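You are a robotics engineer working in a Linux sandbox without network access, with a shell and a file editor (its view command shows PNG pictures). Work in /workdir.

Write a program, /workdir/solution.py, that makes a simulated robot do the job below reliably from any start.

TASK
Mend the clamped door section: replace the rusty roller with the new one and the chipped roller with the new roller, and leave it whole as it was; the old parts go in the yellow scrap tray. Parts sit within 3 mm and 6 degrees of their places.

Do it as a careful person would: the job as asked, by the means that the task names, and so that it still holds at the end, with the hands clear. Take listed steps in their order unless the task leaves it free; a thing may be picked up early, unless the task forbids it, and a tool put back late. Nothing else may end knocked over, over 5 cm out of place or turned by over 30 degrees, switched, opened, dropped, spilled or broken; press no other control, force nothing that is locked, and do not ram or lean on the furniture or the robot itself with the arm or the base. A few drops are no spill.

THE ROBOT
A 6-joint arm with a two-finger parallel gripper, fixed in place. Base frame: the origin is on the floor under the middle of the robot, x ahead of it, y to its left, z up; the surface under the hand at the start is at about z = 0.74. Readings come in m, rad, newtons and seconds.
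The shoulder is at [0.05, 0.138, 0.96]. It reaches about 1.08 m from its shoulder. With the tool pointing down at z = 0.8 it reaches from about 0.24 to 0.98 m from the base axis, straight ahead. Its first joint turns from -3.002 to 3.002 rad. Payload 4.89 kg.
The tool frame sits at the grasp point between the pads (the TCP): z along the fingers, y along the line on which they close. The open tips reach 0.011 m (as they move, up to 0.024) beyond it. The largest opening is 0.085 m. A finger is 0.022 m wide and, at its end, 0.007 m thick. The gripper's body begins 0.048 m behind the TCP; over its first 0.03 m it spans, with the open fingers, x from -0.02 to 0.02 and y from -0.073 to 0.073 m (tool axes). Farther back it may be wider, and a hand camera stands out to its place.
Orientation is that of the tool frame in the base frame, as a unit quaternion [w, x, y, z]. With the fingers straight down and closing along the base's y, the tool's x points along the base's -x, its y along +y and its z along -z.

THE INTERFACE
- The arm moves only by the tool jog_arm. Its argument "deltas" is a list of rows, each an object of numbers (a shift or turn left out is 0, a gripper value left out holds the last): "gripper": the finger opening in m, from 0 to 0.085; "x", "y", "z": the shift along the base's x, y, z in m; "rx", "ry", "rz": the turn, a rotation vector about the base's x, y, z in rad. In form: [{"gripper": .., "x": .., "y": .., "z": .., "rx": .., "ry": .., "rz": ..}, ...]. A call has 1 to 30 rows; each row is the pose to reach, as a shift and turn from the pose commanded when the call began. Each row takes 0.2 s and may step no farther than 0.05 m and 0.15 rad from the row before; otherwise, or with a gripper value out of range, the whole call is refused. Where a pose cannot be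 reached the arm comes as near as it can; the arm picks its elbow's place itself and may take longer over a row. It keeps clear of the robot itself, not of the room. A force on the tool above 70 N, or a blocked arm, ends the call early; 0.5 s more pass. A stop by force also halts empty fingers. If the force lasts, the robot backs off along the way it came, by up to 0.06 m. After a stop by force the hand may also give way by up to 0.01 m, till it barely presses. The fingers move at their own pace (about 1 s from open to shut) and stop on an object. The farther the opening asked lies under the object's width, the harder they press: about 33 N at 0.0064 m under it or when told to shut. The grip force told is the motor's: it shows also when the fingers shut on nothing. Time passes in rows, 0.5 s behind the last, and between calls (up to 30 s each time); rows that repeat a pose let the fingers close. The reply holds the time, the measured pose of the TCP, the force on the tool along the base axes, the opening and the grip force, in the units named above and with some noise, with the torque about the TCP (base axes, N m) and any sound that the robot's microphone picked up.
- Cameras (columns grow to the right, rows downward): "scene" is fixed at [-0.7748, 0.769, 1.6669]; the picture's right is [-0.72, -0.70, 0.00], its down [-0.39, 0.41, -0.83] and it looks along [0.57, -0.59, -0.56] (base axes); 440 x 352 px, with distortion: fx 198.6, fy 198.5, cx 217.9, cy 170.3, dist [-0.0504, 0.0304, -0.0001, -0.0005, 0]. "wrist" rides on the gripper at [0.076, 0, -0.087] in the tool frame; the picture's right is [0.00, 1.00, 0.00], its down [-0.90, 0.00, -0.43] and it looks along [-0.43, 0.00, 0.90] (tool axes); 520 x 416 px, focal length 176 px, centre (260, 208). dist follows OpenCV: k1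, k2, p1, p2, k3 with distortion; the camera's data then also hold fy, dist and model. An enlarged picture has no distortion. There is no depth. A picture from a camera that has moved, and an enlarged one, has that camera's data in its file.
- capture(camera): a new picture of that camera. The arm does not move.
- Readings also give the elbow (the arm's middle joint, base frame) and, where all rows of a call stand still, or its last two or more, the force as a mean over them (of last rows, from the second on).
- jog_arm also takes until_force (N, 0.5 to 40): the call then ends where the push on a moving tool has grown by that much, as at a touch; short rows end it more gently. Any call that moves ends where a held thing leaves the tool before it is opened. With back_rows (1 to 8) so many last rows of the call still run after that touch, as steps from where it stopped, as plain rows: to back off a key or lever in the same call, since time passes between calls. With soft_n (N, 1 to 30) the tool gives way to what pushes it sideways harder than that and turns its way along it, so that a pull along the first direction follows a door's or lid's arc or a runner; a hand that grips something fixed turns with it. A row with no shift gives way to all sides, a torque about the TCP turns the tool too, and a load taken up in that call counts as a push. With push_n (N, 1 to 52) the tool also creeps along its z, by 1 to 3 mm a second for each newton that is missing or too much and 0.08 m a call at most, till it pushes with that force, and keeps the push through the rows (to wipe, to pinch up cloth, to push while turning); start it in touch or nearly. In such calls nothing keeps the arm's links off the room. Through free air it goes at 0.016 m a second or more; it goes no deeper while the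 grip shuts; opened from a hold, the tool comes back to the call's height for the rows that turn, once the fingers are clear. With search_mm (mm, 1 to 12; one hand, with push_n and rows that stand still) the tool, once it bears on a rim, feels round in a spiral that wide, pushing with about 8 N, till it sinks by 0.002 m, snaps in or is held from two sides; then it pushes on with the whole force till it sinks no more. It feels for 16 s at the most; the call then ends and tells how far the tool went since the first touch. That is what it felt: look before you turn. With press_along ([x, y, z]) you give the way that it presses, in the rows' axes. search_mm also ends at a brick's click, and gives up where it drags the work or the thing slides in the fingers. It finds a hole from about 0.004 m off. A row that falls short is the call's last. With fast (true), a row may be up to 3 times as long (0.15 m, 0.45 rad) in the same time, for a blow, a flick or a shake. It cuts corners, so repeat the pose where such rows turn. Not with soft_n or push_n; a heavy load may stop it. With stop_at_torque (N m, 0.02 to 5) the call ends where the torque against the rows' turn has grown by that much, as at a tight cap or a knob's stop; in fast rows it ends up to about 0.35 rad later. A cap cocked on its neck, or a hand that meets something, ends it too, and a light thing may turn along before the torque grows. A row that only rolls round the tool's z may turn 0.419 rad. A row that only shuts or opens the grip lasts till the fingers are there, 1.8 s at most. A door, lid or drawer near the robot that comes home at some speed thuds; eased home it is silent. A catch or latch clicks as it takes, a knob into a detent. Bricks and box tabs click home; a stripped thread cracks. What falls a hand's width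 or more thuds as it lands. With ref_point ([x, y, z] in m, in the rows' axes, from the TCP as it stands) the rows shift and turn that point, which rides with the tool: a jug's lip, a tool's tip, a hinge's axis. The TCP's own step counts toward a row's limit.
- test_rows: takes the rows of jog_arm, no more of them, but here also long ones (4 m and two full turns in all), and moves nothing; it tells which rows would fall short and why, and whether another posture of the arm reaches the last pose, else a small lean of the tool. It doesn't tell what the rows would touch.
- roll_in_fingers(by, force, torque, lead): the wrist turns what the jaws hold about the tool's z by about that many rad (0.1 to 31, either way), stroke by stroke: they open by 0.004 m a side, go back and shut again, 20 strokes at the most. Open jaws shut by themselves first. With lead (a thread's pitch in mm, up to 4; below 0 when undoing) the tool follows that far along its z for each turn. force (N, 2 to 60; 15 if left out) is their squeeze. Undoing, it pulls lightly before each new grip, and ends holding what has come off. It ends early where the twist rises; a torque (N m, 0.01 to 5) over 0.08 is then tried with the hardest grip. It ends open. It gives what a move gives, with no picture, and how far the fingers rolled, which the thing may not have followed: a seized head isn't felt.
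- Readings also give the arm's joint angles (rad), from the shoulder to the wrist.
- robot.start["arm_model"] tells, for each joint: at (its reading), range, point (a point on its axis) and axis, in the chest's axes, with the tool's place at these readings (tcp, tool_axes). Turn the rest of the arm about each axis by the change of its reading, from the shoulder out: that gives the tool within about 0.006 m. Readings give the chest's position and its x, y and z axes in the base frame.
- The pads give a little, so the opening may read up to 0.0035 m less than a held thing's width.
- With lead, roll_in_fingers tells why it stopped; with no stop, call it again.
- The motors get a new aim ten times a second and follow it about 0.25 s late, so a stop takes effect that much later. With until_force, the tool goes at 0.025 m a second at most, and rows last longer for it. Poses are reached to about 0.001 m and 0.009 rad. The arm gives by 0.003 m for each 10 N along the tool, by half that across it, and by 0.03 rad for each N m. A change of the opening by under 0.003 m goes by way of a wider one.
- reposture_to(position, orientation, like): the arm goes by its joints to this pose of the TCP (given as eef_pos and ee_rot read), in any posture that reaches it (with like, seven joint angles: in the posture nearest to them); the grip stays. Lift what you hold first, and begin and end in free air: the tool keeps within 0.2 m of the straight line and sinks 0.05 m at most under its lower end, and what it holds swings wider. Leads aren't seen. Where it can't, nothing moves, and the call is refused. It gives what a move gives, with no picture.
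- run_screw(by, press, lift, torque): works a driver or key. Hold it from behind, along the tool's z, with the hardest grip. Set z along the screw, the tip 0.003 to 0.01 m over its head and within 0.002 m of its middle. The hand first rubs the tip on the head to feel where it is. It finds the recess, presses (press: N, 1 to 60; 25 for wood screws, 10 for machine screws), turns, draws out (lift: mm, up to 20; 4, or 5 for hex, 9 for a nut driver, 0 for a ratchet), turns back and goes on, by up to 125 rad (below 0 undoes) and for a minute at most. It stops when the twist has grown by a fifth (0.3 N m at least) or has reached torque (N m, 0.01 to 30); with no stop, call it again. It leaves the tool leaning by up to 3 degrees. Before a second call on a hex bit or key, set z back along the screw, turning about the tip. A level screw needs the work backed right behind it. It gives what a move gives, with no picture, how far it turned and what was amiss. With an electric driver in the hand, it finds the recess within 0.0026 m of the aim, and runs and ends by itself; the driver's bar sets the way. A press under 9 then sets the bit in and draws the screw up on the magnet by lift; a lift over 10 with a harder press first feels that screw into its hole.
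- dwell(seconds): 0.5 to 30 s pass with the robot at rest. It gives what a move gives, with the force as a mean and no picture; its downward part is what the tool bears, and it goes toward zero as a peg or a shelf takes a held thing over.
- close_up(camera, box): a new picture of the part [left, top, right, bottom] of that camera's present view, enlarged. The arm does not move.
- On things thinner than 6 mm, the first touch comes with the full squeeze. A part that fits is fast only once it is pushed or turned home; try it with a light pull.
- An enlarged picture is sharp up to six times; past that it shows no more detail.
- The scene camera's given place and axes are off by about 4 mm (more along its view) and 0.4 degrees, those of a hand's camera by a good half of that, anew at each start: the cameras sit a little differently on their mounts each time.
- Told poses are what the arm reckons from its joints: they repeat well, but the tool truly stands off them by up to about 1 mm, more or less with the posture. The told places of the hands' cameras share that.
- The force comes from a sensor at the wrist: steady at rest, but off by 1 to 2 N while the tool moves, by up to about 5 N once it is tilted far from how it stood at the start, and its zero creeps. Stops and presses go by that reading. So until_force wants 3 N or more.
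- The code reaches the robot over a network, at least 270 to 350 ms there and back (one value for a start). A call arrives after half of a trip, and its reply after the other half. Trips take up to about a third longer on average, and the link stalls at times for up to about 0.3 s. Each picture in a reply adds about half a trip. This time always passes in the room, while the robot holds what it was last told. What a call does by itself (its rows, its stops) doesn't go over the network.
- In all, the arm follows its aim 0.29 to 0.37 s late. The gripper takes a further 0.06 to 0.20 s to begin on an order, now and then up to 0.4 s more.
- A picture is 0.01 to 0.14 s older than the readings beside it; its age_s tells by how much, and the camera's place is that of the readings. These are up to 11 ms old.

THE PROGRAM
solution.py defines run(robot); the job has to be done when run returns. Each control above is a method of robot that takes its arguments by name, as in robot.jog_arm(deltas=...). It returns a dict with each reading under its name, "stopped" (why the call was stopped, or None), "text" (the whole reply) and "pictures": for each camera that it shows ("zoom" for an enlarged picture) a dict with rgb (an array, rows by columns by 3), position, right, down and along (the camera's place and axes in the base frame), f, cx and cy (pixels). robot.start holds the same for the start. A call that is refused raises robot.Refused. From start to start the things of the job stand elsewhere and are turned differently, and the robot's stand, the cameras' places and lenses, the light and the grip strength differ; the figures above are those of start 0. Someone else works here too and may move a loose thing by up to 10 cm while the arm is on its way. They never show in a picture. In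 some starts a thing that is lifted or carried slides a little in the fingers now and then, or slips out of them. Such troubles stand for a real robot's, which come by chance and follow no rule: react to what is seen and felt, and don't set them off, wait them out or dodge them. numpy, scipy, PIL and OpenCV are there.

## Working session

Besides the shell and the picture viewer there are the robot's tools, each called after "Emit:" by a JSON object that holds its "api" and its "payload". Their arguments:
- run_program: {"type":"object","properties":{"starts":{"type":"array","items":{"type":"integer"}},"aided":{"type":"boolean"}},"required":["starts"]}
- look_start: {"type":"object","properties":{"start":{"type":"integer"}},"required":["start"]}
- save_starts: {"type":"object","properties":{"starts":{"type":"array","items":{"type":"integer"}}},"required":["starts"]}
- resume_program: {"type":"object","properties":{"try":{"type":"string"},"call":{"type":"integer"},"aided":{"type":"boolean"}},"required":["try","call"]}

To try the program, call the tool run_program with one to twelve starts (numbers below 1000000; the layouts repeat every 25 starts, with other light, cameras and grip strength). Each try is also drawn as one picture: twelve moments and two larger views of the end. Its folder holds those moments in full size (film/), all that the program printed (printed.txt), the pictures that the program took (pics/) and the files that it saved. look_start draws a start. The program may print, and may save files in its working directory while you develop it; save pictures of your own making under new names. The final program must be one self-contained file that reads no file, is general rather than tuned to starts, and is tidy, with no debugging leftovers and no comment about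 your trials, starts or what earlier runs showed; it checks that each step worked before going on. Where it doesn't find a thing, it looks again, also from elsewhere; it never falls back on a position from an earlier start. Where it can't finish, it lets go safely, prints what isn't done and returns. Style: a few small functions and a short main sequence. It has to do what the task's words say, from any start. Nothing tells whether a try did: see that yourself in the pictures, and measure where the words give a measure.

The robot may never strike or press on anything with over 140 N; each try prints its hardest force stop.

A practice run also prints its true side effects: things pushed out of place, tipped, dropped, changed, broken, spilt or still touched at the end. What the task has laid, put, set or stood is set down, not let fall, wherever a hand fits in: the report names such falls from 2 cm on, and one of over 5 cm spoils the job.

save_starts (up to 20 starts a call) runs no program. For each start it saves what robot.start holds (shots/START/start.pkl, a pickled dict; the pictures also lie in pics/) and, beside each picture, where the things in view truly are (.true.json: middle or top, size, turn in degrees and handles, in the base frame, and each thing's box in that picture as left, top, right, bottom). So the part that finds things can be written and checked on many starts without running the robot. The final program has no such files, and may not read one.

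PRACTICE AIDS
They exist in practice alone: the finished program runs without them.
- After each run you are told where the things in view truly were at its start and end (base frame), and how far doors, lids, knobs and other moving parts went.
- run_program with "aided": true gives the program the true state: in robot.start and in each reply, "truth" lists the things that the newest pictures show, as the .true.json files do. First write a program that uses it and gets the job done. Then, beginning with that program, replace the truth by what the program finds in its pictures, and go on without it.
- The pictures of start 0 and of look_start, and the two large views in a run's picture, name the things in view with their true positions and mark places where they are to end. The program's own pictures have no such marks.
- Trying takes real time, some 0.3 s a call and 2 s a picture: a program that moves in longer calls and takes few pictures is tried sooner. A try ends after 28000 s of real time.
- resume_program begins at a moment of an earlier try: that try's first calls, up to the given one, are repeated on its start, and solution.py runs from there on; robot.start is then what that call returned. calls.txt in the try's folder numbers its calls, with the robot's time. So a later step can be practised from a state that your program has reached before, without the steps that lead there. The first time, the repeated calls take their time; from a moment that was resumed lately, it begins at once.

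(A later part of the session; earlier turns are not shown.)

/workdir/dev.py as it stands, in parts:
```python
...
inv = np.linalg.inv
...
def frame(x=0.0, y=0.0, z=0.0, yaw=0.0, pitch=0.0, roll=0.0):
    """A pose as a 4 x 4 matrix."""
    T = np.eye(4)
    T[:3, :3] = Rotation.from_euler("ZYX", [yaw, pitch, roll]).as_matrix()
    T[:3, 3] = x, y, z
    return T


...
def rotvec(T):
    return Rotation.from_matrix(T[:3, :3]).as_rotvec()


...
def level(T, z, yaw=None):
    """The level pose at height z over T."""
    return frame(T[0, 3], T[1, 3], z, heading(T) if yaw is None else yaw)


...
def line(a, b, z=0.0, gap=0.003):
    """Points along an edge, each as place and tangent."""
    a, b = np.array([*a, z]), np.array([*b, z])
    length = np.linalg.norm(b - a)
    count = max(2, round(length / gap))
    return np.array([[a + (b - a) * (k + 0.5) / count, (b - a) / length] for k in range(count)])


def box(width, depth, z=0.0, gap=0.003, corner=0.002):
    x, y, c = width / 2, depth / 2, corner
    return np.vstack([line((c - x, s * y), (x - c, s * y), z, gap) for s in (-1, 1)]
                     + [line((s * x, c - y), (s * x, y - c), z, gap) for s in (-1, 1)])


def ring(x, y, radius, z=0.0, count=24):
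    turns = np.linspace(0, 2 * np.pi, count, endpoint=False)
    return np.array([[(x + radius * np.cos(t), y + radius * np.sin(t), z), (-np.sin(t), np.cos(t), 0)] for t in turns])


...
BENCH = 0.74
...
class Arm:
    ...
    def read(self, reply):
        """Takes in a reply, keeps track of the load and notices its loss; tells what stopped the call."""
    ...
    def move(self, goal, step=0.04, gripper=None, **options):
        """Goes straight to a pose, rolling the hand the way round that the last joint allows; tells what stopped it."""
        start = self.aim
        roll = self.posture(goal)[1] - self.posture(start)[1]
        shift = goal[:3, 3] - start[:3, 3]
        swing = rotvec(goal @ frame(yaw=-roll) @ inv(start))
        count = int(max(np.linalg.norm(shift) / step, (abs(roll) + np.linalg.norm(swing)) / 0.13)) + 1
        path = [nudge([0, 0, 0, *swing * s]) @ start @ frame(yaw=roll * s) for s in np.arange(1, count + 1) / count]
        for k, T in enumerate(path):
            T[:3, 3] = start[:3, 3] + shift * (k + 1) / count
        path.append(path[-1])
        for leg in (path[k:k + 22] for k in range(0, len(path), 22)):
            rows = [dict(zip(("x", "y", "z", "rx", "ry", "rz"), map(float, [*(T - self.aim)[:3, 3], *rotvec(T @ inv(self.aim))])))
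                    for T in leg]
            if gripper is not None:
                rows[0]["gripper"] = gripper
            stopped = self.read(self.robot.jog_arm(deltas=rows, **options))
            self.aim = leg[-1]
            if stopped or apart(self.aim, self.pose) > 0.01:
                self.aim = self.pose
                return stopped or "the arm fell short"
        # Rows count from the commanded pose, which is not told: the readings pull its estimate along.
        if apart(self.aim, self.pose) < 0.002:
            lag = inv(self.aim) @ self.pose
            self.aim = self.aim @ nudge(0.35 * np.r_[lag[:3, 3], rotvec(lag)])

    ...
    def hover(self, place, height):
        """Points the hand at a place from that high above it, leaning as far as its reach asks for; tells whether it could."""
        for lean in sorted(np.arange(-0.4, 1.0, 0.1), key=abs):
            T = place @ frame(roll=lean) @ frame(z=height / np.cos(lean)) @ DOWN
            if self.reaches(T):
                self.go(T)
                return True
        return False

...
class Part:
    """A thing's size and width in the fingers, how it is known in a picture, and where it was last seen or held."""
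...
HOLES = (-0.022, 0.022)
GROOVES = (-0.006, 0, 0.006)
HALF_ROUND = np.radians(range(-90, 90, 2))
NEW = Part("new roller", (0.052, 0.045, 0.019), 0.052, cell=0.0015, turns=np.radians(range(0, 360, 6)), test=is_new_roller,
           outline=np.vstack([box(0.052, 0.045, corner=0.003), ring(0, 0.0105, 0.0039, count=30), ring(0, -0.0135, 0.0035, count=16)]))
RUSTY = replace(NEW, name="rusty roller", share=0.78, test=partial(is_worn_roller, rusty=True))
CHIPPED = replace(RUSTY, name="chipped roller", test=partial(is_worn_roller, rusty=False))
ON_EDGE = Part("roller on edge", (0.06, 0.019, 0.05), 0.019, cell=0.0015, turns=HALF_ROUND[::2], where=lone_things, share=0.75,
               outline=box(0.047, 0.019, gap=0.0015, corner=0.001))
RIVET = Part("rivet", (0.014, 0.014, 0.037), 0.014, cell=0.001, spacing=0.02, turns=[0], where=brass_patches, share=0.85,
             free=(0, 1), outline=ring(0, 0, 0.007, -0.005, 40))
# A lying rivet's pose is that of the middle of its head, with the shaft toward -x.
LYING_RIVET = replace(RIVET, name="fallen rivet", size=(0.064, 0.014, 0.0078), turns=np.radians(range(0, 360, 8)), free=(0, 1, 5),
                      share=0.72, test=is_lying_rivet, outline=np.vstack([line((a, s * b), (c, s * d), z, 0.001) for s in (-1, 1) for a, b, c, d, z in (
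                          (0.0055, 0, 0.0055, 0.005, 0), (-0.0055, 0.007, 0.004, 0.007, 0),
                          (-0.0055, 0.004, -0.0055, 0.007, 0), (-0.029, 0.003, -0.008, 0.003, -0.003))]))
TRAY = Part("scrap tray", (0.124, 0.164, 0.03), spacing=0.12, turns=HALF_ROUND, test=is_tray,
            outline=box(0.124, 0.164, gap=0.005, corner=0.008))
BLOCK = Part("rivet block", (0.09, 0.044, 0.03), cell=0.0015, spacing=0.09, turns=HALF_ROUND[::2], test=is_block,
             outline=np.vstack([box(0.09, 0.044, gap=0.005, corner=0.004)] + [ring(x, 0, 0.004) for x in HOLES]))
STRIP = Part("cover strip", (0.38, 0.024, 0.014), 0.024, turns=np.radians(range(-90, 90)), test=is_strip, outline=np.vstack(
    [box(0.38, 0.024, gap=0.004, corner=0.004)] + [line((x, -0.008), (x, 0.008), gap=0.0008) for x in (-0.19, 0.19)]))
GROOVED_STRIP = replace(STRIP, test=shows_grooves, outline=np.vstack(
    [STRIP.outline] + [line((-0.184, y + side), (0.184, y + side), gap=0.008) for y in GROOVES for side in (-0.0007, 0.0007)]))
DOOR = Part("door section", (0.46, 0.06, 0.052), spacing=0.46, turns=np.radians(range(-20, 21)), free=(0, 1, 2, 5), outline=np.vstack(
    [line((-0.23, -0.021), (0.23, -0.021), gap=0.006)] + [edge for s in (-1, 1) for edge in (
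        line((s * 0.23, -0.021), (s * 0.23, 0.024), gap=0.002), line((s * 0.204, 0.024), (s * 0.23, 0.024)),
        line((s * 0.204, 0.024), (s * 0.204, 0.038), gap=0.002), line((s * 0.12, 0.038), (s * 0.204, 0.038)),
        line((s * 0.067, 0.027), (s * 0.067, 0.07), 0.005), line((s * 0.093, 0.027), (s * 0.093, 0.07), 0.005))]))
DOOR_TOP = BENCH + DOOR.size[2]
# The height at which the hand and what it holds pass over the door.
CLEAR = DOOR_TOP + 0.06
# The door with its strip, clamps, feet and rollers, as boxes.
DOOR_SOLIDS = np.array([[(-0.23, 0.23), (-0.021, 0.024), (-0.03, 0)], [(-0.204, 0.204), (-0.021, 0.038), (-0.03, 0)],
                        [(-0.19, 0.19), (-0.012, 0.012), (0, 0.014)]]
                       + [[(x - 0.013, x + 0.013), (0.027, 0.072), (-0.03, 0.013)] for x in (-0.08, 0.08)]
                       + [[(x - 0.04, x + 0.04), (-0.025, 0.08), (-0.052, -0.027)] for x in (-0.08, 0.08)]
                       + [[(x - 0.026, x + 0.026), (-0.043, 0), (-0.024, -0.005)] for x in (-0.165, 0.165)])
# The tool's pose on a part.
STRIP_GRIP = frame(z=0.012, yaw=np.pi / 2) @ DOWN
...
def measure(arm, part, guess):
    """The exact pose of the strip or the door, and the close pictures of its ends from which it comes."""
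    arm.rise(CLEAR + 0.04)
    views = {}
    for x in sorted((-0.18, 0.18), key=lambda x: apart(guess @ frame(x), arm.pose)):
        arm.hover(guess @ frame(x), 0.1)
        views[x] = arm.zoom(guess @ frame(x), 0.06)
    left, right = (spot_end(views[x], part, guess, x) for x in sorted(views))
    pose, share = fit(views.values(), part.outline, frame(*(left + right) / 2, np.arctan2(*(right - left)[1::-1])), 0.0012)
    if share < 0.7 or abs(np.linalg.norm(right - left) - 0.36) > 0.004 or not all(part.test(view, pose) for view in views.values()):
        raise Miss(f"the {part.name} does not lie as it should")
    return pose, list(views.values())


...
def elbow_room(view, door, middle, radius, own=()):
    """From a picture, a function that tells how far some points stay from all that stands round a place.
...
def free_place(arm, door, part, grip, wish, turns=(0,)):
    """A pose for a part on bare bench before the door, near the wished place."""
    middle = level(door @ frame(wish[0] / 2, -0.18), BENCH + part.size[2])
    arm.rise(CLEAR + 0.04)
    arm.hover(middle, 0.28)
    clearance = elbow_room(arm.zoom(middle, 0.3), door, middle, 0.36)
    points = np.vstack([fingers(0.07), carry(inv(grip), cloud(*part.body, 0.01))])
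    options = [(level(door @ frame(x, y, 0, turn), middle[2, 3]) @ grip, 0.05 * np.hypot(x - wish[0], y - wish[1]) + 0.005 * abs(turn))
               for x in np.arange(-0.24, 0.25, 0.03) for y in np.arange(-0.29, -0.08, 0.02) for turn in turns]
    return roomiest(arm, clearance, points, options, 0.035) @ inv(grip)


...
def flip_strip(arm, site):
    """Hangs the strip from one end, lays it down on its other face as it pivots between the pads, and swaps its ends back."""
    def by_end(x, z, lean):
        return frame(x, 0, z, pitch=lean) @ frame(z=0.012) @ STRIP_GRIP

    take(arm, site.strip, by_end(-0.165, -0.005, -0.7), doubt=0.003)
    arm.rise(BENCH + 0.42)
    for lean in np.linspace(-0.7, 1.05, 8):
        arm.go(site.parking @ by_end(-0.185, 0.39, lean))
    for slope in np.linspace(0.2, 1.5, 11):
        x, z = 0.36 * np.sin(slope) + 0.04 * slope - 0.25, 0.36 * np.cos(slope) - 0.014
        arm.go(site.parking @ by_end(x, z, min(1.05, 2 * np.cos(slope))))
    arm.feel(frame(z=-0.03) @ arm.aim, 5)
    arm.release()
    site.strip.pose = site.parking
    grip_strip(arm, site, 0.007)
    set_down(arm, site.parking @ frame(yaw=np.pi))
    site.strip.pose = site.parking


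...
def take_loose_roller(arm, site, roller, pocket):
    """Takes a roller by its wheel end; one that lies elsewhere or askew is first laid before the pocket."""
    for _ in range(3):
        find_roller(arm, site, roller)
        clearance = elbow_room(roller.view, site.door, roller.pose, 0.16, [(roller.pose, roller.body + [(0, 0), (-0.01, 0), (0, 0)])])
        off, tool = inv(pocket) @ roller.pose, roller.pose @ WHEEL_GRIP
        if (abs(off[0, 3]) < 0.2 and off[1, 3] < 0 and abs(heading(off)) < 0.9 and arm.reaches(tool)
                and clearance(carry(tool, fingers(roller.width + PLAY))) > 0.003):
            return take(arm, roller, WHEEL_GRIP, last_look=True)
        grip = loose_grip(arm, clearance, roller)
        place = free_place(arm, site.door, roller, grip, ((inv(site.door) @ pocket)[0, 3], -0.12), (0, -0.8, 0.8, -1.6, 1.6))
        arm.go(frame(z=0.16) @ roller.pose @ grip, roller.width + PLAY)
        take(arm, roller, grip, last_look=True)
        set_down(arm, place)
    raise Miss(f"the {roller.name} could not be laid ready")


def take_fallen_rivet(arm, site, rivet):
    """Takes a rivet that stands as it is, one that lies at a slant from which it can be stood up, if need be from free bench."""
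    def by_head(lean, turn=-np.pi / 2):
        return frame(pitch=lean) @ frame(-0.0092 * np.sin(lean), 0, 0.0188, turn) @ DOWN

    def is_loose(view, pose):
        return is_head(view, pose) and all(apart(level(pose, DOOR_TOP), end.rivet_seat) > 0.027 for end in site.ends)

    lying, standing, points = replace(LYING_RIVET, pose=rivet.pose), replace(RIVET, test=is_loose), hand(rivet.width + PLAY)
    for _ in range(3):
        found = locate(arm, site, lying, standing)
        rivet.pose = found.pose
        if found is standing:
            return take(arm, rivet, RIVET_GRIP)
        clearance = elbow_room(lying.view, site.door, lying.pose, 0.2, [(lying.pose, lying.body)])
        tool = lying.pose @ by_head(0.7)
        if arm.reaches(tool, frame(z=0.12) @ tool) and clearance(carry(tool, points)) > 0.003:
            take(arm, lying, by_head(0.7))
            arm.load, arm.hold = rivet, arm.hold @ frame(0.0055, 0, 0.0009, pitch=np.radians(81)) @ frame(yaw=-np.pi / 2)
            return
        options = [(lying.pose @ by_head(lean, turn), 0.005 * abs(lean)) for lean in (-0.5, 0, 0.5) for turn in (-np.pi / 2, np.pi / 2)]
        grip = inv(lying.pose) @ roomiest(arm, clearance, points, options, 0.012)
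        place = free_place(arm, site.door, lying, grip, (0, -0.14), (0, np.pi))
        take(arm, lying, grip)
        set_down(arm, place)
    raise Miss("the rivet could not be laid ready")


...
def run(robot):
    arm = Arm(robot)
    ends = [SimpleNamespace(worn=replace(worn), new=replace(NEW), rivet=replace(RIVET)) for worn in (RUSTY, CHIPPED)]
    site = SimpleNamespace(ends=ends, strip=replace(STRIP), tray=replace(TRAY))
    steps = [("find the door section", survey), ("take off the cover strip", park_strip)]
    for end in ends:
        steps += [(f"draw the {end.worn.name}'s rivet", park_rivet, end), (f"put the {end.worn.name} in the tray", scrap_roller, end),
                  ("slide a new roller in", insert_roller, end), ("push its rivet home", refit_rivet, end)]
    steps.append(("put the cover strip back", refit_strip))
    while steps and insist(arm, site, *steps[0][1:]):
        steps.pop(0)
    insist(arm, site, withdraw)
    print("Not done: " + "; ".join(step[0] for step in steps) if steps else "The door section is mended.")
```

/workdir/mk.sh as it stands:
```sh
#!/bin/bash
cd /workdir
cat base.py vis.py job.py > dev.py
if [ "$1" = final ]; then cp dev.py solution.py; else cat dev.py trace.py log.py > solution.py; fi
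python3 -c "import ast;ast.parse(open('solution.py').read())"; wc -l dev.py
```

```bash
cd /workdir && cp job.py job5.py && cp base.py base5.py && cp dev.py dev_before.py && python3 - <<'E'
def sub(s,a,b):
    assert s.count(a)==1,a
    return s.replace(a,b)
s=open('base.py').read()
s=sub(s,'''            rows = [dict(zip(("x", "y", "z", "rx", "ry", "rz"), map(float, [*(T - self.aim)[:3, 3], *rotvec(T @ inv(self.aim))])))
                    for T in leg]
''','''            deltas = (np.r_[(T - self.aim)[:3, 3], rotvec(T @ inv(self.aim))].tolist() for T in leg)
            rows = [dict(zip(("x", "y", "z", "rx", "ry", "rz"), delta)) for delta in deltas]
''')
s=sub(s,'''"""Points the hand at a place from that high above it, leaning as far as its reach asks for; tells whether it could."""''','''"""Points the hand at a place from that high above it, leaning if need be; tells whether it could."""''')
open('base.py','w').write(s)
s=open('job.py').read()
i=s.index('NEW = Part("new roller"'); j=s.index('DOOR_TOP = BENCH')
s=s[:i]+'''
NEW = Part("new roller", (0.052, 0.045, 0.019), 0.052, cell=0.0015, turns=np.radians(range(0, 360, 6)), test=is_new_roller,
           outline=np.vstack([box(0.052, 0.045, corner=0.003),
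                              ring(0, 0.0105, 0.0039, count=30), ring(0, -0.0135, 0.0035, count=16)]))
RUSTY = replace(NEW, name="rusty roller", share=0.78, test=partial(is_worn_roller, rusty=True))
CHIPPED = replace(RUSTY, name="chipped roller", test=partial(is_worn_roller, rusty=False))
ON_EDGE = Part("roller on edge", (0.06, 0.019, 0.05), 0.019, cell=0.0015, turns=HALF_ROUND[::2], where=lone_things,
               share=0.75, outline=box(0.047, 0.019, gap=0.0015, corner=0.001))

RIVET = Part("rivet", (0.014, 0.014, 0.037), 0.014, cell=0.001, spacing=0.02, turns=[0], where=brass_patches,
             share=0.85, free=(0, 1), outline=ring(0, 0, 0.007, -0.005, 40))
# A lying rivet's pose is that of the middle of its head, with the shaft toward -x.
LYING_RIVET = replace(
    RIVET, name="fallen rivet", size=(0.064, 0.014, 0.0078), turns=np.radians(range(0, 360, 8)), free=(0, 1, 5),
    share=0.72, test=is_lying_rivet, outline=np.vstack([edge for s in (-1, 1) for edge in (
        line((0.0055, 0), (0.0055, s * 0.005), 0, 0.001), line((-0.0055, s * 0.007), (0.004, s * 0.007), 0, 0.001),
        line((-0.0055, s * 0.004), (-0.0055, s * 0.007), 0, 0.001),
        line((-0.029, s * 0.003), (-0.008, s * 0.003), -0.003, 0.001))]))

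TRAY = Part("scrap tray", (0.124, 0.164, 0.03), spacing=0.12, turns=HALF_ROUND, test=is_tray,
            outline=box(0.124, 0.164, gap=0.005, corner=0.008))
BLOCK = Part("rivet block", (0.09, 0.044, 0.03), cell=0.0015, spacing=0.09, turns=HALF_ROUND[::2], test=is_block,
             outline=np.vstack([box(0.09, 0.044, gap=0.005, corner=0.004)] + [ring(x, 0, 0.004) for x in HOLES]))

STRIP = Part("cover strip", (0.38, 0.024, 0.014), 0.024, turns=np.radians(range(-90, 90)), test=is_strip,
             outline=np.vstack([box(0.38, 0.024, gap=0.004, corner=0.004)]
                               + [line((x, -0.008), (x, 0.008), gap=0.0008) for x in (-0.19, 0.19)]))
GROOVED_STRIP = replace(STRIP, test=shows_grooves, outline=np.vstack([STRIP.outline] + [
    line((-0.184, y + side), (0.184, y + side), gap=0.008) for y in GROOVES for side in (-0.0007, 0.0007)]))

DOOR = Part("door section", (0.46, 0.06, 0.052), spacing=0.46, turns=np.radians(range(-20, 21)), free=(0, 1, 2, 5),
            outline=np.vstack([line((-0.23, -0.021), (0.23, -0.021), gap=0.006)] + [edge for s in (-1, 1) for edge in (
                line((s * 0.23, -0.021), (s * 0.23, 0.024), gap=0.002), line((s * 0.204, 0.024), (s * 0.23, 0.024)),
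                line((s * 0.204, 0.024), (s * 0.204, 0.038), gap=0.002), line((s * 0.12, 0.038), (s * 0.204, 0.038)),
                line((s * 0.067, 0.027), (s * 0.067, 0.07), 0.005), line((s * 0.093, 0.027), (s * 0.093, 0.07), 0.005))]))
'''+s[j:]
s=sub(s,'''    if share < 0.7 or abs(np.linalg.norm(right - left) - 0.36) > 0.004 or not all(part.test(view, pose) for view in views.values()):
''','''    whole = share > 0.7 and abs(np.linalg.norm(right - left) - 0.36) < 0.004
    if not whole or not all(part.test(view, pose) for view in views.values()):
''')
s=sub(s,'''    options = [(level(door @ frame(x, y, 0, turn), middle[2, 3]) @ grip, 0.05 * np.hypot(x - wish[0], y - wish[1]) + 0.005 * abs(turn))
''','''    options = [(level(door @ frame(x, y, 0, turn), middle[2, 3]) @ grip,
                0.05 * np.hypot(x - wish[0], y - wish[1]) + 0.005 * abs(turn))
''')
s=sub(s,'"""Hangs the strip from one end, lays it down on its other face as it pivots between the pads, and swaps its ends back."""','"""Hangs the strip from one end, lays it on its other face as it pivots between the pads, and swaps its ends back."""')
s=sub(s,'''        clearance = elbow_room(roller.view, site.door, roller.pose, 0.16, [(roller.pose, roller.body + [(0, 0), (-0.01, 0), (0, 0)])])
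''','''        with_wheel = roller.body + [(0, 0), (-0.01, 0), (0, 0)]
        clearance = elbow_room(roller.view, site.door, roller.pose, 0.16, [(roller.pose, with_wheel)])
''')
s=sub(s,'"""Takes a rivet that stands as it is, one that lies at a slant from which it can be stood up, if need be from free bench."""','"""Takes a standing rivet as it is and a lying one at a slant, to stand it up; if need be it goes to free bench first."""')
s=sub(s,'''        options = [(lying.pose @ by_head(lean, turn), 0.005 * abs(lean)) for lean in (-0.5, 0, 0.5) for turn in (-np.pi / 2, np.pi / 2)]
''','''        options = [(lying.pose @ by_head(lean, turn), 0.005 * abs(lean))
                   for lean in (-0.5, 0, 0.5) for turn in (-np.pi / 2, np.pi / 2)]
''')
s=sub(s,'''        steps += [(f"draw the {end.worn.name}'s rivet", park_rivet, end), (f"put the {end.worn.name} in the tray", scrap_roller, end),
                  ("slide a new roller in", insert_roller, end), ("push its rivet home", refit_rivet, end)]
''','''        steps += [(f"draw the {end.worn.name}'s rivet", park_rivet, end),
                  (f"put the {end.worn.name} in the tray", scrap_roller, end),
                  ("slide a new roller in", insert_roller, end),
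                  ("push its rivet home", refit_rivet, end)]
''')
open('job.py','w').write(s)
E
./mk.sh final; awk 'length>125{print FILENAME":"FNR": "length}' solution.py; python3 - <<'E'
import dev as a, dev_before as b, numpy as np
for n in 'NEW RUSTY CHIPPED ON_EDGE RIVET LYING_RIVET TRAY BLOCK STRIP GROOVED_STRIP DOOR'.split():
    p,q=getattr(a,n),getattr(b,n)
    print(n,np.allclose(p.outline,q.outline) and all(np.array_equal(getattr(p,k),getattr(q,k)) for k in 'size width cell spacing turns share free'.split()),end=' ')
E
```

```text
1057 dev.py
NEW True RUSTY True CHIPPED True ON_EDGE True RIVET True LYING_RIVET True TRAY True BLOCK True STRIP True GROOVED_STRIP True DOOR True 
```

Emit:
{"api": "run_program", "payload": {"starts": [200,201,202,203,204,205,206,207,208,209], "aided": false}}

```text
start 200: the program ran to its end; ended at 524 s after 228 calls; force stops 0; side effects: none; picture: runs/038_start200/film.png
truly, at the start (base frame, m): new roller middle [0.463, 0.593, 0.749], turned -2.0 degrees; new roller middle [0.496, 0.736, 0.749], turned 108.0 degrees; cover strip middle [0.675, 0.506, 0.799], turned -45.0 degrees; rusty roller middle [0.551, 0.615, 0.777], turned -45.0 degrees; yellow scrap tray top [0.966, 0.304, 0.744], turned -31.0 degrees
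truly, at the end (base frame, m): new roller middle [0.785, 0.381, 0.777], turned -45.0 degrees; new roller middle [0.552, 0.615, 0.777], turned -45.0 degrees; cover strip middle [0.675, 0.506, 0.799], turned -45.0 degrees; rusty roller middle [0.982, 0.33, 0.753], turned -32.0 degrees; chipped roller middle [0.945, 0.269, 0.753], turned -31.0 degrees; yellow scrap tray top [0.966, 0.304, 0.744], turned -31.0 degrees; new roller wheel middle [0.542, 0.605, 0.777], turned to -4.3 degrees (shut 0.0, open 360.0); leaflet middle [0.744, 0.737, 0.875], turned -46.0 degrees; end block middle [0.361, 0.849, 0.752], turned -42.0 degrees; grease tub middle [0.552, 0.962, 0.775], turned -33.0 degrees; new roller wheel middle [0.775, 0.372, 0.777], turned to -0.1 degrees (shut 0.0, open 360.0); axle cap middle [0.378, 0.916, 0.747], turned -45.0 degrees
truly, parts that move: chipped roller wheel turns from 0 (shut) to 360 (open) degrees: 0 at the start, 0 to 0 on the way, 0 at the end; rusty roller wheel turns from 0 (shut) to 360 (open) degrees: 0 at the start, 0 to 0.1 on the way, 0.1 at the end; new roller wheel turns from 0 (shut) to 360 (open) degrees: 0 at the start, -0.1 to 0.1 on the way, -0.1 at the end; new roller wheel turns from 0 (shut) to 360 (open) degrees: 0 at the start, 0 to 0 on the way, 0 at the end; new roller wheel turns from 0 (shut) to 360 (open) degrees: 0 at the start, 0 to 0 on the way, 0 at the end; new roller wheel turns from 0 (shut) to 360 (open) degrees: -0.1 at the start, -0.1 to -0.1 on the way, -0.1 at the end; new roller wheel turns from 0 (shut) to 360 (open) degrees: 0 at the start, 0 to 0 on the way, 0 at the end; new roller wheel turns from 0 (shut) to 360 (open) degrees: 0.2 at the start, 0.2 to 0.2 on the way, 0.2 at the end
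The door section is mended.

start 201: the program ran to its end; ended at 458 s after 200 calls; force stops 0; side effects: none; picture: runs/038_start201/film.png
truly, at the start (base frame, m): new roller middle [0.464, 0.772, 0.749], turned 149.0 degrees; new roller middle [0.564, 0.753, 0.749], turned -135.0 degrees; cover strip middle [0.64, 0.541, 0.799], turned -45.0 degrees; rusty roller middle [0.516, 0.65, 0.777], turned -45.0 degrees; yellow scrap tray top [0.944, 0.396, 0.744], turned -50.0 degrees; rusty roller wheel middle [0.506, 0.641, 0.777], turned to 0.0 degrees (shut 0.0, open 360.0)
truly, at the end (base frame, m): new roller middle [0.464, 0.772, 0.749], turned 149.0 degrees; new roller middle [0.516, 0.65, 0.777], turned -45.0 degrees; push rivet middle [0.523, 0.658, 0.784], turned -46.0 degrees; push rivet middle [0.545, 0.593, 0.746], turned 98.0 degrees; cover strip middle [0.478, 0.379, 0.747], turned -45.0 degrees; rusty roller middle [0.968, 0.415, 0.753], turned -50.0 degrees; chipped roller middle [0.749, 0.417, 0.777], turned -45.0 degrees; yellow scrap tray top [0.944, 0.396, 0.744], turned -50.0 degrees; new roller wheel middle [0.507, 0.64, 0.777], turned to -6.8 degrees (shut 0.0, open 360.0); chipped roller wheel middle [0.74, 0.407, 0.777], turned to 0.0 degrees (shut 0.0, open 360.0); leaflet middle [0.817, 0.766, 0.875], turned -51.0 degrees
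truly, parts that move: rusty roller wheel turns from 0 (shut) to 360 (open) degrees: 0 at the start, 0 to 0 on the way, 0 at the end; chipped roller wheel turns from 0 (shut) to 360 (open) degrees: 0 at the start, 0 to 0 on the way, 0 at the end; new roller wheel turns from 0 (shut) to 360 (open) degrees: 0 at the start, 0 to 0 on the way, 0 at the end; new roller wheel turns from 0 (shut) to 360 (open) degrees: 0 at the start, 0 to 0 on the way, 0 at the end; new roller wheel turns from 0 (shut) to 360 (open) degrees: 0 at the start, -6.8 to 0 on the way, -6.8 at the end; new roller wheel turns from 0 (shut) to 360 (open) degrees: -0.9 at the start, -0.9 to -0.9 on the way, -0.9 at the end; new roller wheel turns from 0 (shut) to 360 (open) degrees: -6.8 at the start, -6.8 to -6.8 on the way, -6.8 at the end
Miss: the rivet slipped out of the fingers
Miss: the fingers met something on their way to the fallen rivet
Miss: the fingers met something on their way to the fallen rivet
Miss: the fingers met something on their way to the fallen rivet
Miss: the fingers met something on their way to the fallen rivet
Miss: the fingers met something on their way to the fallen rivet
Not done: draw the chipped roller's rivet; put the chipped roller in the tray; slide a new roller in; push its rivet home; put the cover strip back

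start 202: the program ran to its end; ended at 596 s after 243 calls; force stops 0; side effects: none; picture: runs/038_start202/film.png
truly, at the start (base frame, m): new roller middle [0.708, 0.649, 0.749], turned 87.0 degrees; new roller middle [0.555, 0.708, 0.749], turned -154.0 degrees; cover strip middle [0.711, 0.4, 0.799], turned -45.0 degrees; rusty roller middle [0.587, 0.509, 0.777], turned -45.0 degrees; chipped roller middle [0.82, 0.275, 0.777], turned -45.0 degrees; yellow scrap tray top [0.905, 0.134, 0.744], turned -73.0 degrees; rusty roller wheel middle [0.577, 0.499, 0.777], turned to 0.0 degrees (shut 0.0, open 360.0)
truly, at the end (base frame, m): new roller middle [0.82, 0.276, 0.777], turned -45.0 degrees; new roller middle [0.587, 0.509, 0.777], turned -45.0 degrees; cover strip middle [0.711, 0.4, 0.799], turned -45.0 degrees; rusty roller middle [0.936, 0.144, 0.753], turned -72.0 degrees; chipped roller middle [0.875, 0.125, 0.753], turned -73.0 degrees; yellow scrap tray top [0.905, 0.134, 0.744], turned -73.0 degrees; new roller wheel middle [0.811, 0.266, 0.777], turned to 9.6 degrees (shut 0.0, open 360.0); chipped roller wheel middle [0.862, 0.121, 0.753], turned to 0.0 degrees (shut 0.0, open 360.0); rusty roller wheel middle [0.924, 0.14, 0.753], turned to -0.0 degrees (shut 0.0, open 360.0); yellow scrap tray middle [0.905, 0.134, 0.755], turned -73.0 degrees; leaflet middle [0.943, 0.635, 0.875], turned -46.0 degrees; new roller wheel middle [0.578, 0.499, 0.777], turned to 31.0 degrees (shut 0.0, open 360.0)
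truly, parts that move: rusty roller wheel turns from 0 (shut) to 360 (open) degrees: 0 at the start, 0 to 0 on the way, -0 at the end; chipped roller wheel turns from 0 (shut) to 360 (open) degrees: 0 at the start, 0 to 0 on the way, 0 at the end; new roller wheel turns from 0 (shut) to 360 (open) degrees: 0 at the start, -0.1 to 31 on the way, 9.6 at the end; new roller wheel turns from 0 (shut) to 360 (open) degrees: 0 at the start, 0 to 0 on the way, 0 at the end; new roller wheel turns from 0 (shut) to 360 (open) degrees: 0 at the start, 0 to 0 on the way, 0 at the end; new roller wheel turns from 0 (shut) to 360 (open) degrees: 31 at the start, 31 to 31 on the way, 31 at the end; new roller wheel turns from 0 (shut) to 360 (open) degrees: 9.6 at the start, 9.6 to 9.6 on the way, 9.6 at the end
Miss: the rivet did not go into its hole
The door section is mended.

start 203: the program ran to its end; ended at 520 s after 236 calls; force stops 0; side effects: none; picture: runs/038_start203/film.png
truly, at the start (base frame, m): new roller middle [0.537, 0.772, 0.749], turned -79.0 degrees; new roller middle [0.436, 0.483, 0.749], turned 179.0 degrees; cover strip middle [0.605, 0.576, 0.799], turned -45.0 degrees; rusty roller middle [0.48, 0.686, 0.777], turned -45.0 degrees; chipped roller middle [0.714, 0.452, 0.777], turned -45.0 degrees; yellow scrap tray top [0.763, 0.297, 0.744], turned -17.0 degrees
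truly, at the end (base frame, m): new roller middle [0.48, 0.686, 0.777], turned -45.0 degrees; new roller middle [0.431, 0.438, 0.758], turned 102.0 degrees; push rivet middle [0.488, 0.693, 0.784], turned -44.0 degrees; push rivet middle [0.348, 0.749, 0.763], turned -24.0 degrees; cover strip middle [0.447, 0.377, 0.747], turned -45.0 degrees; rusty roller middle [0.773, 0.328, 0.753], turned -17.0 degrees; yellow scrap tray top [0.763, 0.297, 0.744], turned -17.0 degrees; new roller wheel middle [0.418, 0.435, 0.762], turned to 10.8 degrees (shut 0.0, open 360.0); new roller wheel middle [0.471, 0.676, 0.777], turned to -1.1 degrees (shut 0.0, open 360.0)
truly, parts that move: chipped roller wheel turns from 0 (shut) to 360 (open) degrees: 0 at the start, 0 to 0 on the way, 0 at the end; rusty roller wheel turns from 0 (shut) to 360 (open) degrees: 0 at the start, 0 to 0 on the way, -0 at the end; new roller wheel turns from 0 (shut) to 360 (open) degrees: 0 at the start, 0 to 0 on the way, 0 at the end; new roller wheel turns from 0 (shut) to 360 (open) degrees: 0 at the start, 0 to 0 on the way, 0 at the end; new roller wheel turns from 0 (shut) to 360 (open) degrees: 0 at the start, -1.3 to 10.8 on the way, 10.8 at the end; new roller wheel turns from 0 (shut) to 360 (open) degrees: -1.2 at the start, -1.2 to -1.2 on the way, -1.2 at the end; new roller wheel turns from 0 (shut) to 360 (open) degrees: -1.1 at the start, -1.1 to -1.1 on the way, -1.1 at the end; new roller wheel turns from 0 (shut) to 360 (open) degrees: 10.8 at the start, 10.8 to 10.8 on the way, 10.8 at the end
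Miss: the new roller slipped out of the fingers
Miss: the fingers met something on their way to the new roller
Miss: the fingers met something on their way to the new roller
Miss: the new roller is not where it was
Miss: the fingers met something on their way to the new roller
Miss: the new roller is not where it was
Not done: slide a new roller in; push its rivet home; put the cover strip back

start 204: the program ran to its end; ended at 583 s after 260 calls; force stops 0; side effects: none; picture: runs/038_start204/film.png
truly, at the start (base frame, m): new roller middle [0.307, 0.488, 0.749], turned 160.0 degrees; new roller middle [0.582, 0.343, 0.749], turned 106.0 degrees; cover strip middle [0.605, 0.506, 0.799], turned -45.0 degrees; rusty roller middle [0.48, 0.615, 0.777], turned -45.0 degrees; chipped roller middle [0.714, 0.381, 0.777], turned -45.0 degrees; yellow scrap tray top [0.802, 0.268, 0.744], turned -50.0 degrees; side plate middle [0.156, 0.87, 0.751], turned -45.0 degrees; plate rest middle [0.156, 0.87, 0.745], turned -45.0 degrees
truly, at the end (base frame, m): new roller middle [0.481, 0.615, 0.777], turned -45.0 degrees; new roller middle [0.714, 0.382, 0.777], turned -45.0 degrees; cover strip middle [0.605, 0.506, 0.799], turned -45.0 degrees; rusty roller middle [0.826, 0.289, 0.753], turned -51.0 degrees; chipped roller middle [0.777, 0.248, 0.753], turned -51.0 degrees; yellow scrap tray top [0.802, 0.268, 0.744], turned -50.0 degrees; new roller wheel middle [0.471, 0.605, 0.777], turned to 24.5 degrees (shut 0.0, open 360.0); leaflet middle [0.795, 0.746, 0.875], turned -39.0 degrees; end block middle [0.29, 0.849, 0.752], turned -42.0 degrees; grease tub middle [0.481, 0.962, 0.775], turned -33.0 degrees; new roller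 wheel middle [0.704, 0.373, 0.777], turned to 20.2 degrees (shut 0.0, open 360.0); axle cap middle [0.308, 0.916, 0.747], turned -45.0 degrees
truly, parts that move: rusty roller wheel turns from 0 (shut) to 360 (open) degrees: 0 at the start, 0 to 0 on the way, 0 at the end; chipped roller wheel turns from 0 (shut) to 360 (open) degrees: 0 at the start, 0 to 0 on the way, 0 at the end; new roller wheel turns from 0 (shut) to 360 (open) degrees: 0 at the start, 0 to 0 on the way, 0 at the end; new roller wheel turns from 0 (shut) to 360 (open) degrees: 0 at the start, 0 to 0 on the way, 0 at the end; new roller wheel turns from 0 (shut) to 360 (open) degrees: 0 at the start, 0 to 24.5 on the way, 24.5 at the end; new roller wheel turns from 0 (shut) to 360 (open) degrees: 24.4 at the start, 20.3 to 24.4 on the way, 20.3 at the end; new roller wheel turns from 0 (shut) to 360 (open) degrees: 24.5 at the start, 24.5 to 24.5 on the way, 24.5 at the end; new roller wheel turns from 0 (shut) to 360 (open) degrees: 20.2 at the start, 20.2 to 20.2 on the way, 20.2 at the end
The door section is mended.

start 205: the program ran to its end; ended at 543 s after 236 calls; force stops 0; side effects: none; picture: runs/038_start205/film.png
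truly, at the start (base frame, m): new roller middle [0.375, 0.719, 0.749], turned -152.0 degrees; new roller middle [0.495, 0.712, 0.749], turned 150.0 degrees; cover strip middle [0.605, 0.435, 0.799], turned -45.0 degrees; rusty roller middle [0.48, 0.544, 0.777], turned -45.0 degrees; chipped roller middle [0.714, 0.311, 0.777], turned -45.0 degrees; side plate middle [0.156, 0.8, 0.751], turned -45.0 degrees; plate rest middle [0.156, 0.8, 0.745], turned -45.0 degrees
truly, at the end (base frame, m): new roller middle [0.714, 0.311, 0.777], turned -45.0 degrees; new roller middle [0.481, 0.544, 0.777], turned -45.0 degrees; cover strip middle [0.605, 0.435, 0.799], turned -45.0 degrees; rusty roller middle [0.903, 0.266, 0.753], turned -6.0 degrees; chipped roller middle [0.896, 0.202, 0.753], turned -6.0 degrees; yellow scrap tray top [0.899, 0.233, 0.744], turned -6.0 degrees; new roller wheel middle [0.705, 0.301, 0.777], turned to 24.2 degrees (shut 0.0, open 360.0); rusty roller wheel middle [0.902, 0.252, 0.753], turned to 0.0 degrees (shut 0.0, open 360.0); leaflet middle [0.747, 0.577, 0.875], turned -36.0 degrees; yellow scrap tray middle [0.899, 0.233, 0.755], turned -6.0 degrees; chipped roller wheel middle [0.894, 0.189, 0.753], turned to 0.0 degrees (shut 0.0, open 360.0); new roller wheel middle [0.471, 0.535, 0.777], turned to -5.9 degrees (shut 0.0, open 360.0)
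truly, parts that move: rusty roller wheel turns from 0 (shut) to 360 (open) degrees: 0 at the start, 0 to 0 on the way, 0 at the end; chipped roller wheel turns from 0 (shut) to 360 (open) degrees: 0 at the start, 0 to 0 on the way, 0 at the end; new roller wheel turns from 0 (shut) to 360 (open) degrees: 0 at the start, -6 to 24.2 on the way, 24.2 at the end; new roller wheel turns from 0 (shut) to 360 (open) degrees: 0 at the start, 0 to 0 on the way, 0 at the end; new roller wheel turns from 0 (shut) to 360 (open) degrees: 0 at the start, 0 to 0 on the way, 0 at the end; new roller wheel turns from 0 (shut) to 360 (open) degrees: 0.2 at the start, 0.2 to 0.2 on the way, 0.2 at the end; new roller wheel turns from 0 (shut) to 360 (open) degrees: -5.9 at the start, -5.9 to -5.9 on the way, -5.9 at the end; new roller wheel turns from 0 (shut) to 360 (open) degrees: 24.2 at the start, 24.2 to 24.2 on the way, 24.2 at the end
The door section is mended.

start 206: the program ran to its end; ended at 561 s after 238 calls; force stops 0; side effects: none; picture: runs/038_start206/film.png
truly, at the start (base frame, m): new roller middle [0.383, 0.43, 0.749], turned 9.0 degrees; new roller middle [0.676, 0.606, 0.749], turned 110.0 degrees; cover strip middle [0.605, 0.506, 0.799], turned -45.0 degrees; rusty roller middle [0.48, 0.615, 0.777], turned -45.0 degrees; chipped roller middle [0.714, 0.381, 0.777], turned -45.0 degrees; yellow scrap tray top [0.865, 0.315, 0.744], turned -45.0 degrees; new roller wheel middle [0.385, 0.417, 0.749], turned to 0.0 degrees (shut 0.0, open 360.0); rusty roller wheel middle [0.471, 0.605, 0.777], turned to 0.0 degrees (shut 0.0, open 360.0); chipped roller wheel middle [0.704, 0.372, 0.777], turned to 0.0 degrees (shut 0.0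, open 360.0)
truly, at the end (base frame, m): new roller middle [0.714, 0.381, 0.777], turned -45.0 degrees; new roller middle [0.48, 0.615, 0.777], turned -44.0 degrees; cover strip middle [0.605, 0.506, 0.799], turned -45.0 degrees; rusty roller middle [0.889, 0.338, 0.753], turned -45.0 degrees; chipped roller middle [0.843, 0.293, 0.753], turned -45.0 degrees; yellow scrap tray top [0.865, 0.315, 0.744], turned -45.0 degrees; new roller wheel middle [0.471, 0.605, 0.777], turned to 20.0 degrees (shut 0.0, open 360.0); leaflet middle [0.812, 0.685, 0.875], turned -46.0 degrees; end block middle [0.29, 0.849, 0.752], turned -42.0 degrees; grease tub middle [0.481, 0.962, 0.775], turned -33.0 degrees; new roller wheel middle [0.705, 0.372, 0.777], turned to 0.1 degrees (shut 0.0, open 360.0); axle cap middle [0.308, 0.916, 0.747], turned -45.0 degrees
truly, parts that move: new roller wheel turns from 0 (shut) to 360 (open) degrees: 0 at the start, 0 to 20 on the way, 0.1 at the end; rusty roller wheel turns from 0 (shut) to 360 (open) degrees: 0 at the start, 0 to 0 on the way, 0 at the end; chipped roller wheel turns from 0 (shut) to 360 (open) degrees: 0 at the start, 0 to 0 on the way, 0 at the end; new roller wheel turns from 0 (shut) to 360 (open) degrees: 0 at the start, 0 to 0.1 on the way, 0.1 at the end; new roller wheel turns from 0 (shut) to 360 (open) degrees: 0 at the start, 0 to 0 on the way, 0 at the end; new roller wheel turns from 0 (shut) to 360 (open) degrees: 0.1 at the start, 0.1 to 0.1 on the way, 0.1 at the end; new roller wheel turns from 0 (shut) to 360 (open) degrees: 15.2 at the start, 15.2 to 15.2 on the way, 15.2 at the end; new roller wheel turns from 0 (shut) to 360 (open) degrees: 15.2 at the start, 15.2 to 15.2 on the way, 15.2 at the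 end
The door section is mended.

start 207: the program ran to its end; ended at 524 s after 233 calls; force stops 0; side effects: none; picture: runs/038_start207/film.png
truly, at the start (base frame, m): new roller middle [0.637, 0.699, 0.749], turned 26.0 degrees; new roller middle [0.573, 0.448, 0.749], turned -21.0 degrees; cover strip middle [0.746, 0.435, 0.799], turned -45.0 degrees; rusty roller middle [0.622, 0.544, 0.777], turned -45.0 degrees; chipped roller middle [0.855, 0.311, 0.777], turned -45.0 degrees; yellow scrap tray top [0.964, 0.204, 0.744], turned -54.0 degrees; new roller wheel middle [0.568, 0.436, 0.749], turned to 0.0 degrees (shut 0.0, open 360.0); chipped roller wheel middle [0.846, 0.301, 0.777], turned to 0.0 degrees (shut 0.0, open 360.0)
truly, at the end (base frame, m): new roller middle [0.622, 0.544, 0.777], turned -45.0 degrees; new roller middle [0.856, 0.311, 0.777], turned 136.0 degrees; cover strip middle [0.746, 0.435, 0.799], turned -45.0 degrees; rusty roller middle [0.99, 0.223, 0.753], turned -54.0 degrees; chipped roller middle [0.941, 0.187, 0.753], turned -54.0 degrees; yellow scrap tray top [0.964, 0.204, 0.744], turned -54.0 degrees; new roller wheel middle [0.613, 0.535, 0.777], turned to 0.4 degrees (shut 0.0, open 360.0); leaflet middle [0.961, 0.618, 0.875], turned -46.0 degrees; end block middle [0.432, 0.779, 0.752], turned -42.0 degrees; grease tub middle [0.622, 0.891, 0.775], turned -33.0 degrees; new roller wheel middle [0.846, 0.301, 0.777], turned to 4.3 degrees (shut 0.0, open 360.0); axle cap middle [0.449, 0.845, 0.747], turned -45.0 degrees
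truly, parts that move: new roller wheel turns from 0 (shut) to 360 (open) degrees: 0 at the start, 0 to 0.4 on the way, 0.4 at the end; chipped roller wheel turns from 0 (shut) to 360 (open) degrees: 0 at the start, 0 to 0 on the way, 0 at the end; rusty roller wheel turns from 0 (shut) to 360 (open) degrees: 0 at the start, 0 to 0 on the way, 0 at the end; new roller wheel turns from 0 (shut) to 360 (open) degrees: 0 at the start, 0 to 0 on the way, 0 at the end; new roller wheel turns from 0 (shut) to 360 (open) degrees: 0 at the start, 0 to 0.1 on the way, 0.1 at the end; new roller wheel turns from 0 (shut) to 360 (open) degrees: 0.1 at the start, 0.1 to 0.1 on the way, 0.1 at the end; new roller wheel turns from 0 (shut) to 360 (open) degrees: -0.4 at the start, -0.4 to -0.4 on the way, -0.4 at the end; new roller wheel turns from 0 (shut) to 360 (open) degrees: -0.7 at the start, -0.7 to -0.7 on the way, -0.7 at the end
Miss: the new roller slipped out of the fingers
Miss: the new roller slipped out of the fingers
Miss: the new roller slipped out of the fingers
The door section is mended.

start 208: the program ran to its end; ended at 547 s after 230 calls; force stops 0; side effects: none; picture: runs/038_start208/film.png
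truly, at the start (base frame, m): new roller middle [0.665, 0.73, 0.749], turned 86.0 degrees; new roller middle [0.479, 0.479, 0.749], turned -166.0 degrees; cover strip middle [0.675, 0.506, 0.799], turned -45.0 degrees; rusty roller middle [0.551, 0.615, 0.777], turned -45.0 degrees; chipped roller middle [0.785, 0.381, 0.777], turned -45.0 degrees; yellow scrap tray top [0.998, 0.353, 0.744], turned -34.0 degrees
truly, at the end (base frame, m): new roller middle [0.551, 0.615, 0.777], turned -45.0 degrees; new roller middle [0.784, 0.382, 0.777], turned -45.0 degrees; cover strip middle [0.675, 0.506, 0.799], turned -45.0 degrees; rusty roller middle [1.015, 0.381, 0.753], turned -35.0 degrees; chipped roller middle [0.976, 0.324, 0.753], turned -35.0 degrees; yellow scrap tray top [0.998, 0.353, 0.744], turned -34.0 degrees; new roller wheel middle [0.775, 0.372, 0.777], turned to 26.9 degrees (shut 0.0, open 360.0); chipped roller wheel middle [0.969, 0.313, 0.753], turned to 0.0 degrees (shut 0.0, open 360.0); rusty roller wheel middle [1.007, 0.37, 0.753], turned to -0.1 degrees (shut 0.0, open 360.0); yellow scrap tray middle [0.998, 0.353, 0.755], turned -34.0 degrees; leaflet middle [0.879, 0.733, 0.875], turned -42.0 degrees; new roller wheel middle [0.541, 0.606, 0.777], turned to 9.4 degrees (shut 0.0, open 360.0)
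truly, parts that move: chipped roller wheel turns from 0 (shut) to 360 (open) degrees: 0 at the start, 0 to 0 on the way, 0 at the end; rusty roller wheel turns from 0 (shut) to 360 (open) degrees: 0 at the start, -0.1 to 0 on the way, -0.1 at the end; new roller wheel turns from 0 (shut) to 360 (open) degrees: 0 at the start, 0 to 0 on the way, 0 at the end; new roller wheel turns from 0 (shut) to 360 (open) degrees: 0 at the start, 0 to 0 on the way, 0 at the end; new roller wheel turns from 0 (shut) to 360 (open) degrees: 0 at the start, 0 to 26.9 on the way, 26.9 at the end; new roller wheel turns from 0 (shut) to 360 (open) degrees: 9.3 at the start, 9.3 to 9.3 on the way, 9.3 at the end; new roller wheel turns from 0 (shut) to 360 (open) degrees: 9.4 at the start, 9.4 to 9.4 on the way, 9.4 at the end; new roller wheel turns from 0 (shut) to 360 (open) degrees: 26.9 at the start, 26.9 to 26.9 on the way, 26.9 at the end
The door section is mended.

start 209: the program ran to its end; ended at 1157 s after 524 calls; force stops 0; side effects: none; picture: runs/038_start209/film.png
truly, at the start (base frame, m): new roller middle [0.4, 0.931, 0.749], turned -40.0 degrees; new roller middle [0.484, 0.788, 0.749], turned 47.0 degrees; cover strip middle [0.605, 0.576, 0.799], turned -45.0 degrees; rusty roller middle [0.48, 0.686, 0.777], turned -45.0 degrees; chipped roller middle [0.714, 0.452, 0.777], turned -45.0 degrees; yellow scrap tray top [0.849, 0.288, 0.744], turned -65.0 degrees
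truly, at the end (base frame, m): new roller middle [0.4, 0.931, 0.749], turned -40.0 degrees; cover strip middle [0.441, 0.413, 0.747], turned -45.0 degrees; rusty roller middle [0.88, 0.3, 0.753], turned -65.0 degrees; chipped roller middle [0.662, 0.452, 0.763], turned -28.0 degrees; yellow scrap tray top [0.849, 0.288, 0.744], turned -65.0 degrees; end block middle [0.29, 0.92, 0.752], turned -42.0 degrees; axle cap middle [0.308, 0.986, 0.747], turned -45.0 degrees; spacer ring middle [0.243, 0.957, 0.744], turned -45.0 degrees; knurled nut middle [0.273, 1.034, 0.746], turned -45.0 degrees; grooved wheel middle [0.204, 1.01, 0.746], turned -45.0 degrees; side plate middle [0.156, 0.941, 0.751], turned -45.0 degrees; new roller wheel middle [0.391, 0.921, 0.749], turned to 0.0 degrees (shut 0.0, open 360.0); sweeper brush middle [0.219, 1.082, 0.751], turned -49.0 degrees; flanged bush middle [0.151, 1.049, 0.747], turned -45.0 degrees; grease tub middle [0.481, 1.032, 0.775], turned -33.0 degrees; bearing box middle [0.523, 1.174, 0.77], turned -42.0 degrees
truly, parts that move: chipped roller wheel turns from 0 (shut) to 360 (open) degrees: 0 at the start, 0 to 23.2 on the way, 23.2 at the end; rusty roller wheel turns from 0 (shut) to 360 (open) degrees: 0 at the start, 0 to 0 on the way, 0 at the end; new roller wheel turns from 0 (shut) to 360 (open) degrees: 0 at the start, -8.5 to 0 on the way, 0 at the end; new roller wheel turns from 0 (shut) to 360 (open) degrees: 0 at the start, 0 to 0 on the way, 0 at the end; new roller wheel turns from 0 (shut) to 360 (open) degrees: 0 at the start, 0 to 0 on the way, 0 at the end; new roller wheel turns from 0 (shut) to 360 (open) degrees: -1.2 at the start, -2 to -1.2 on the way, -2 at the end; new roller wheel turns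 from 0 (shut) to 360 (open) degrees: -2.6 at the start, -2.6 to -2.6 on the way, -2.6 at the end; new roller wheel turns from 0 (shut) to 360 (open) degrees: -2.7 at the start, -2.7 to -2.7 on the way, -2.7 at the end
Miss: the new roller slipped out of the fingers
Miss: the chipped roller slipped out of the fingers
Miss: the place is out of reach
Miss: the place is out of reach
Miss: the place is out of reach
Miss: the place is out of reach
Miss: no roller on edge was found
Not done: put the chipped roller in the tray; slide a new roller in; push its rivet home; put the cover strip back
```

```bash
cd /workdir && for s in 201 203 209; do ls runs/038_start$s/pics/*.png | wc -l; ls runs/038_start$s/pics/*.png | tail -3; done; tail -5 runs/038_start203/calls.txt | cut -c1-200; grep -n "close_up" runs/038_start209/calls.txt | sed -n '28,45p' | cut -c1-60 | tr '\n' ';'
```

```text
44
runs/038_start201/pics/232_zoom.png
runs/038_start201/pics/234_zoom.png
runs/038_start201/pics/236_zoom.png
51
runs/038_start203/pics/270_zoom.png
runs/038_start203/pics/272_zoom.png
runs/038_start203/pics/277_zoom.png
211
runs/038_start209/pics/576_zoom.png
runs/038_start209/pics/578_zoom.png
runs/038_start209/pics/580_zoom.png
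232 513.4 s jog_arm
233 515.0 s jog_arm
234 516.6 s jog_arm
235 516.9 s close_up
236 519.7 s jog_arm
158:158 355.1 s close_up;160:160 359.0 s close_up;162:162 364.3 s close_up;164:164 369.0 s close_up;166:166 374.6 s close_up;168:168 379.1 s close_up;170:170 384.1 s close_up;172:172 387.9 s close_up;174:174 393.1 s close_up;176:176 396.7 s close_up;178:178 400.1 s close_up;180:180 404.9 s close_up;182:182 411.8 s close_up;184:184 418.8 s close_up;186:186 425.1 s close_up;188:188 429.9 s close_up;190:190 434.3 s close_up;192:192 438.7 s close_up;
```

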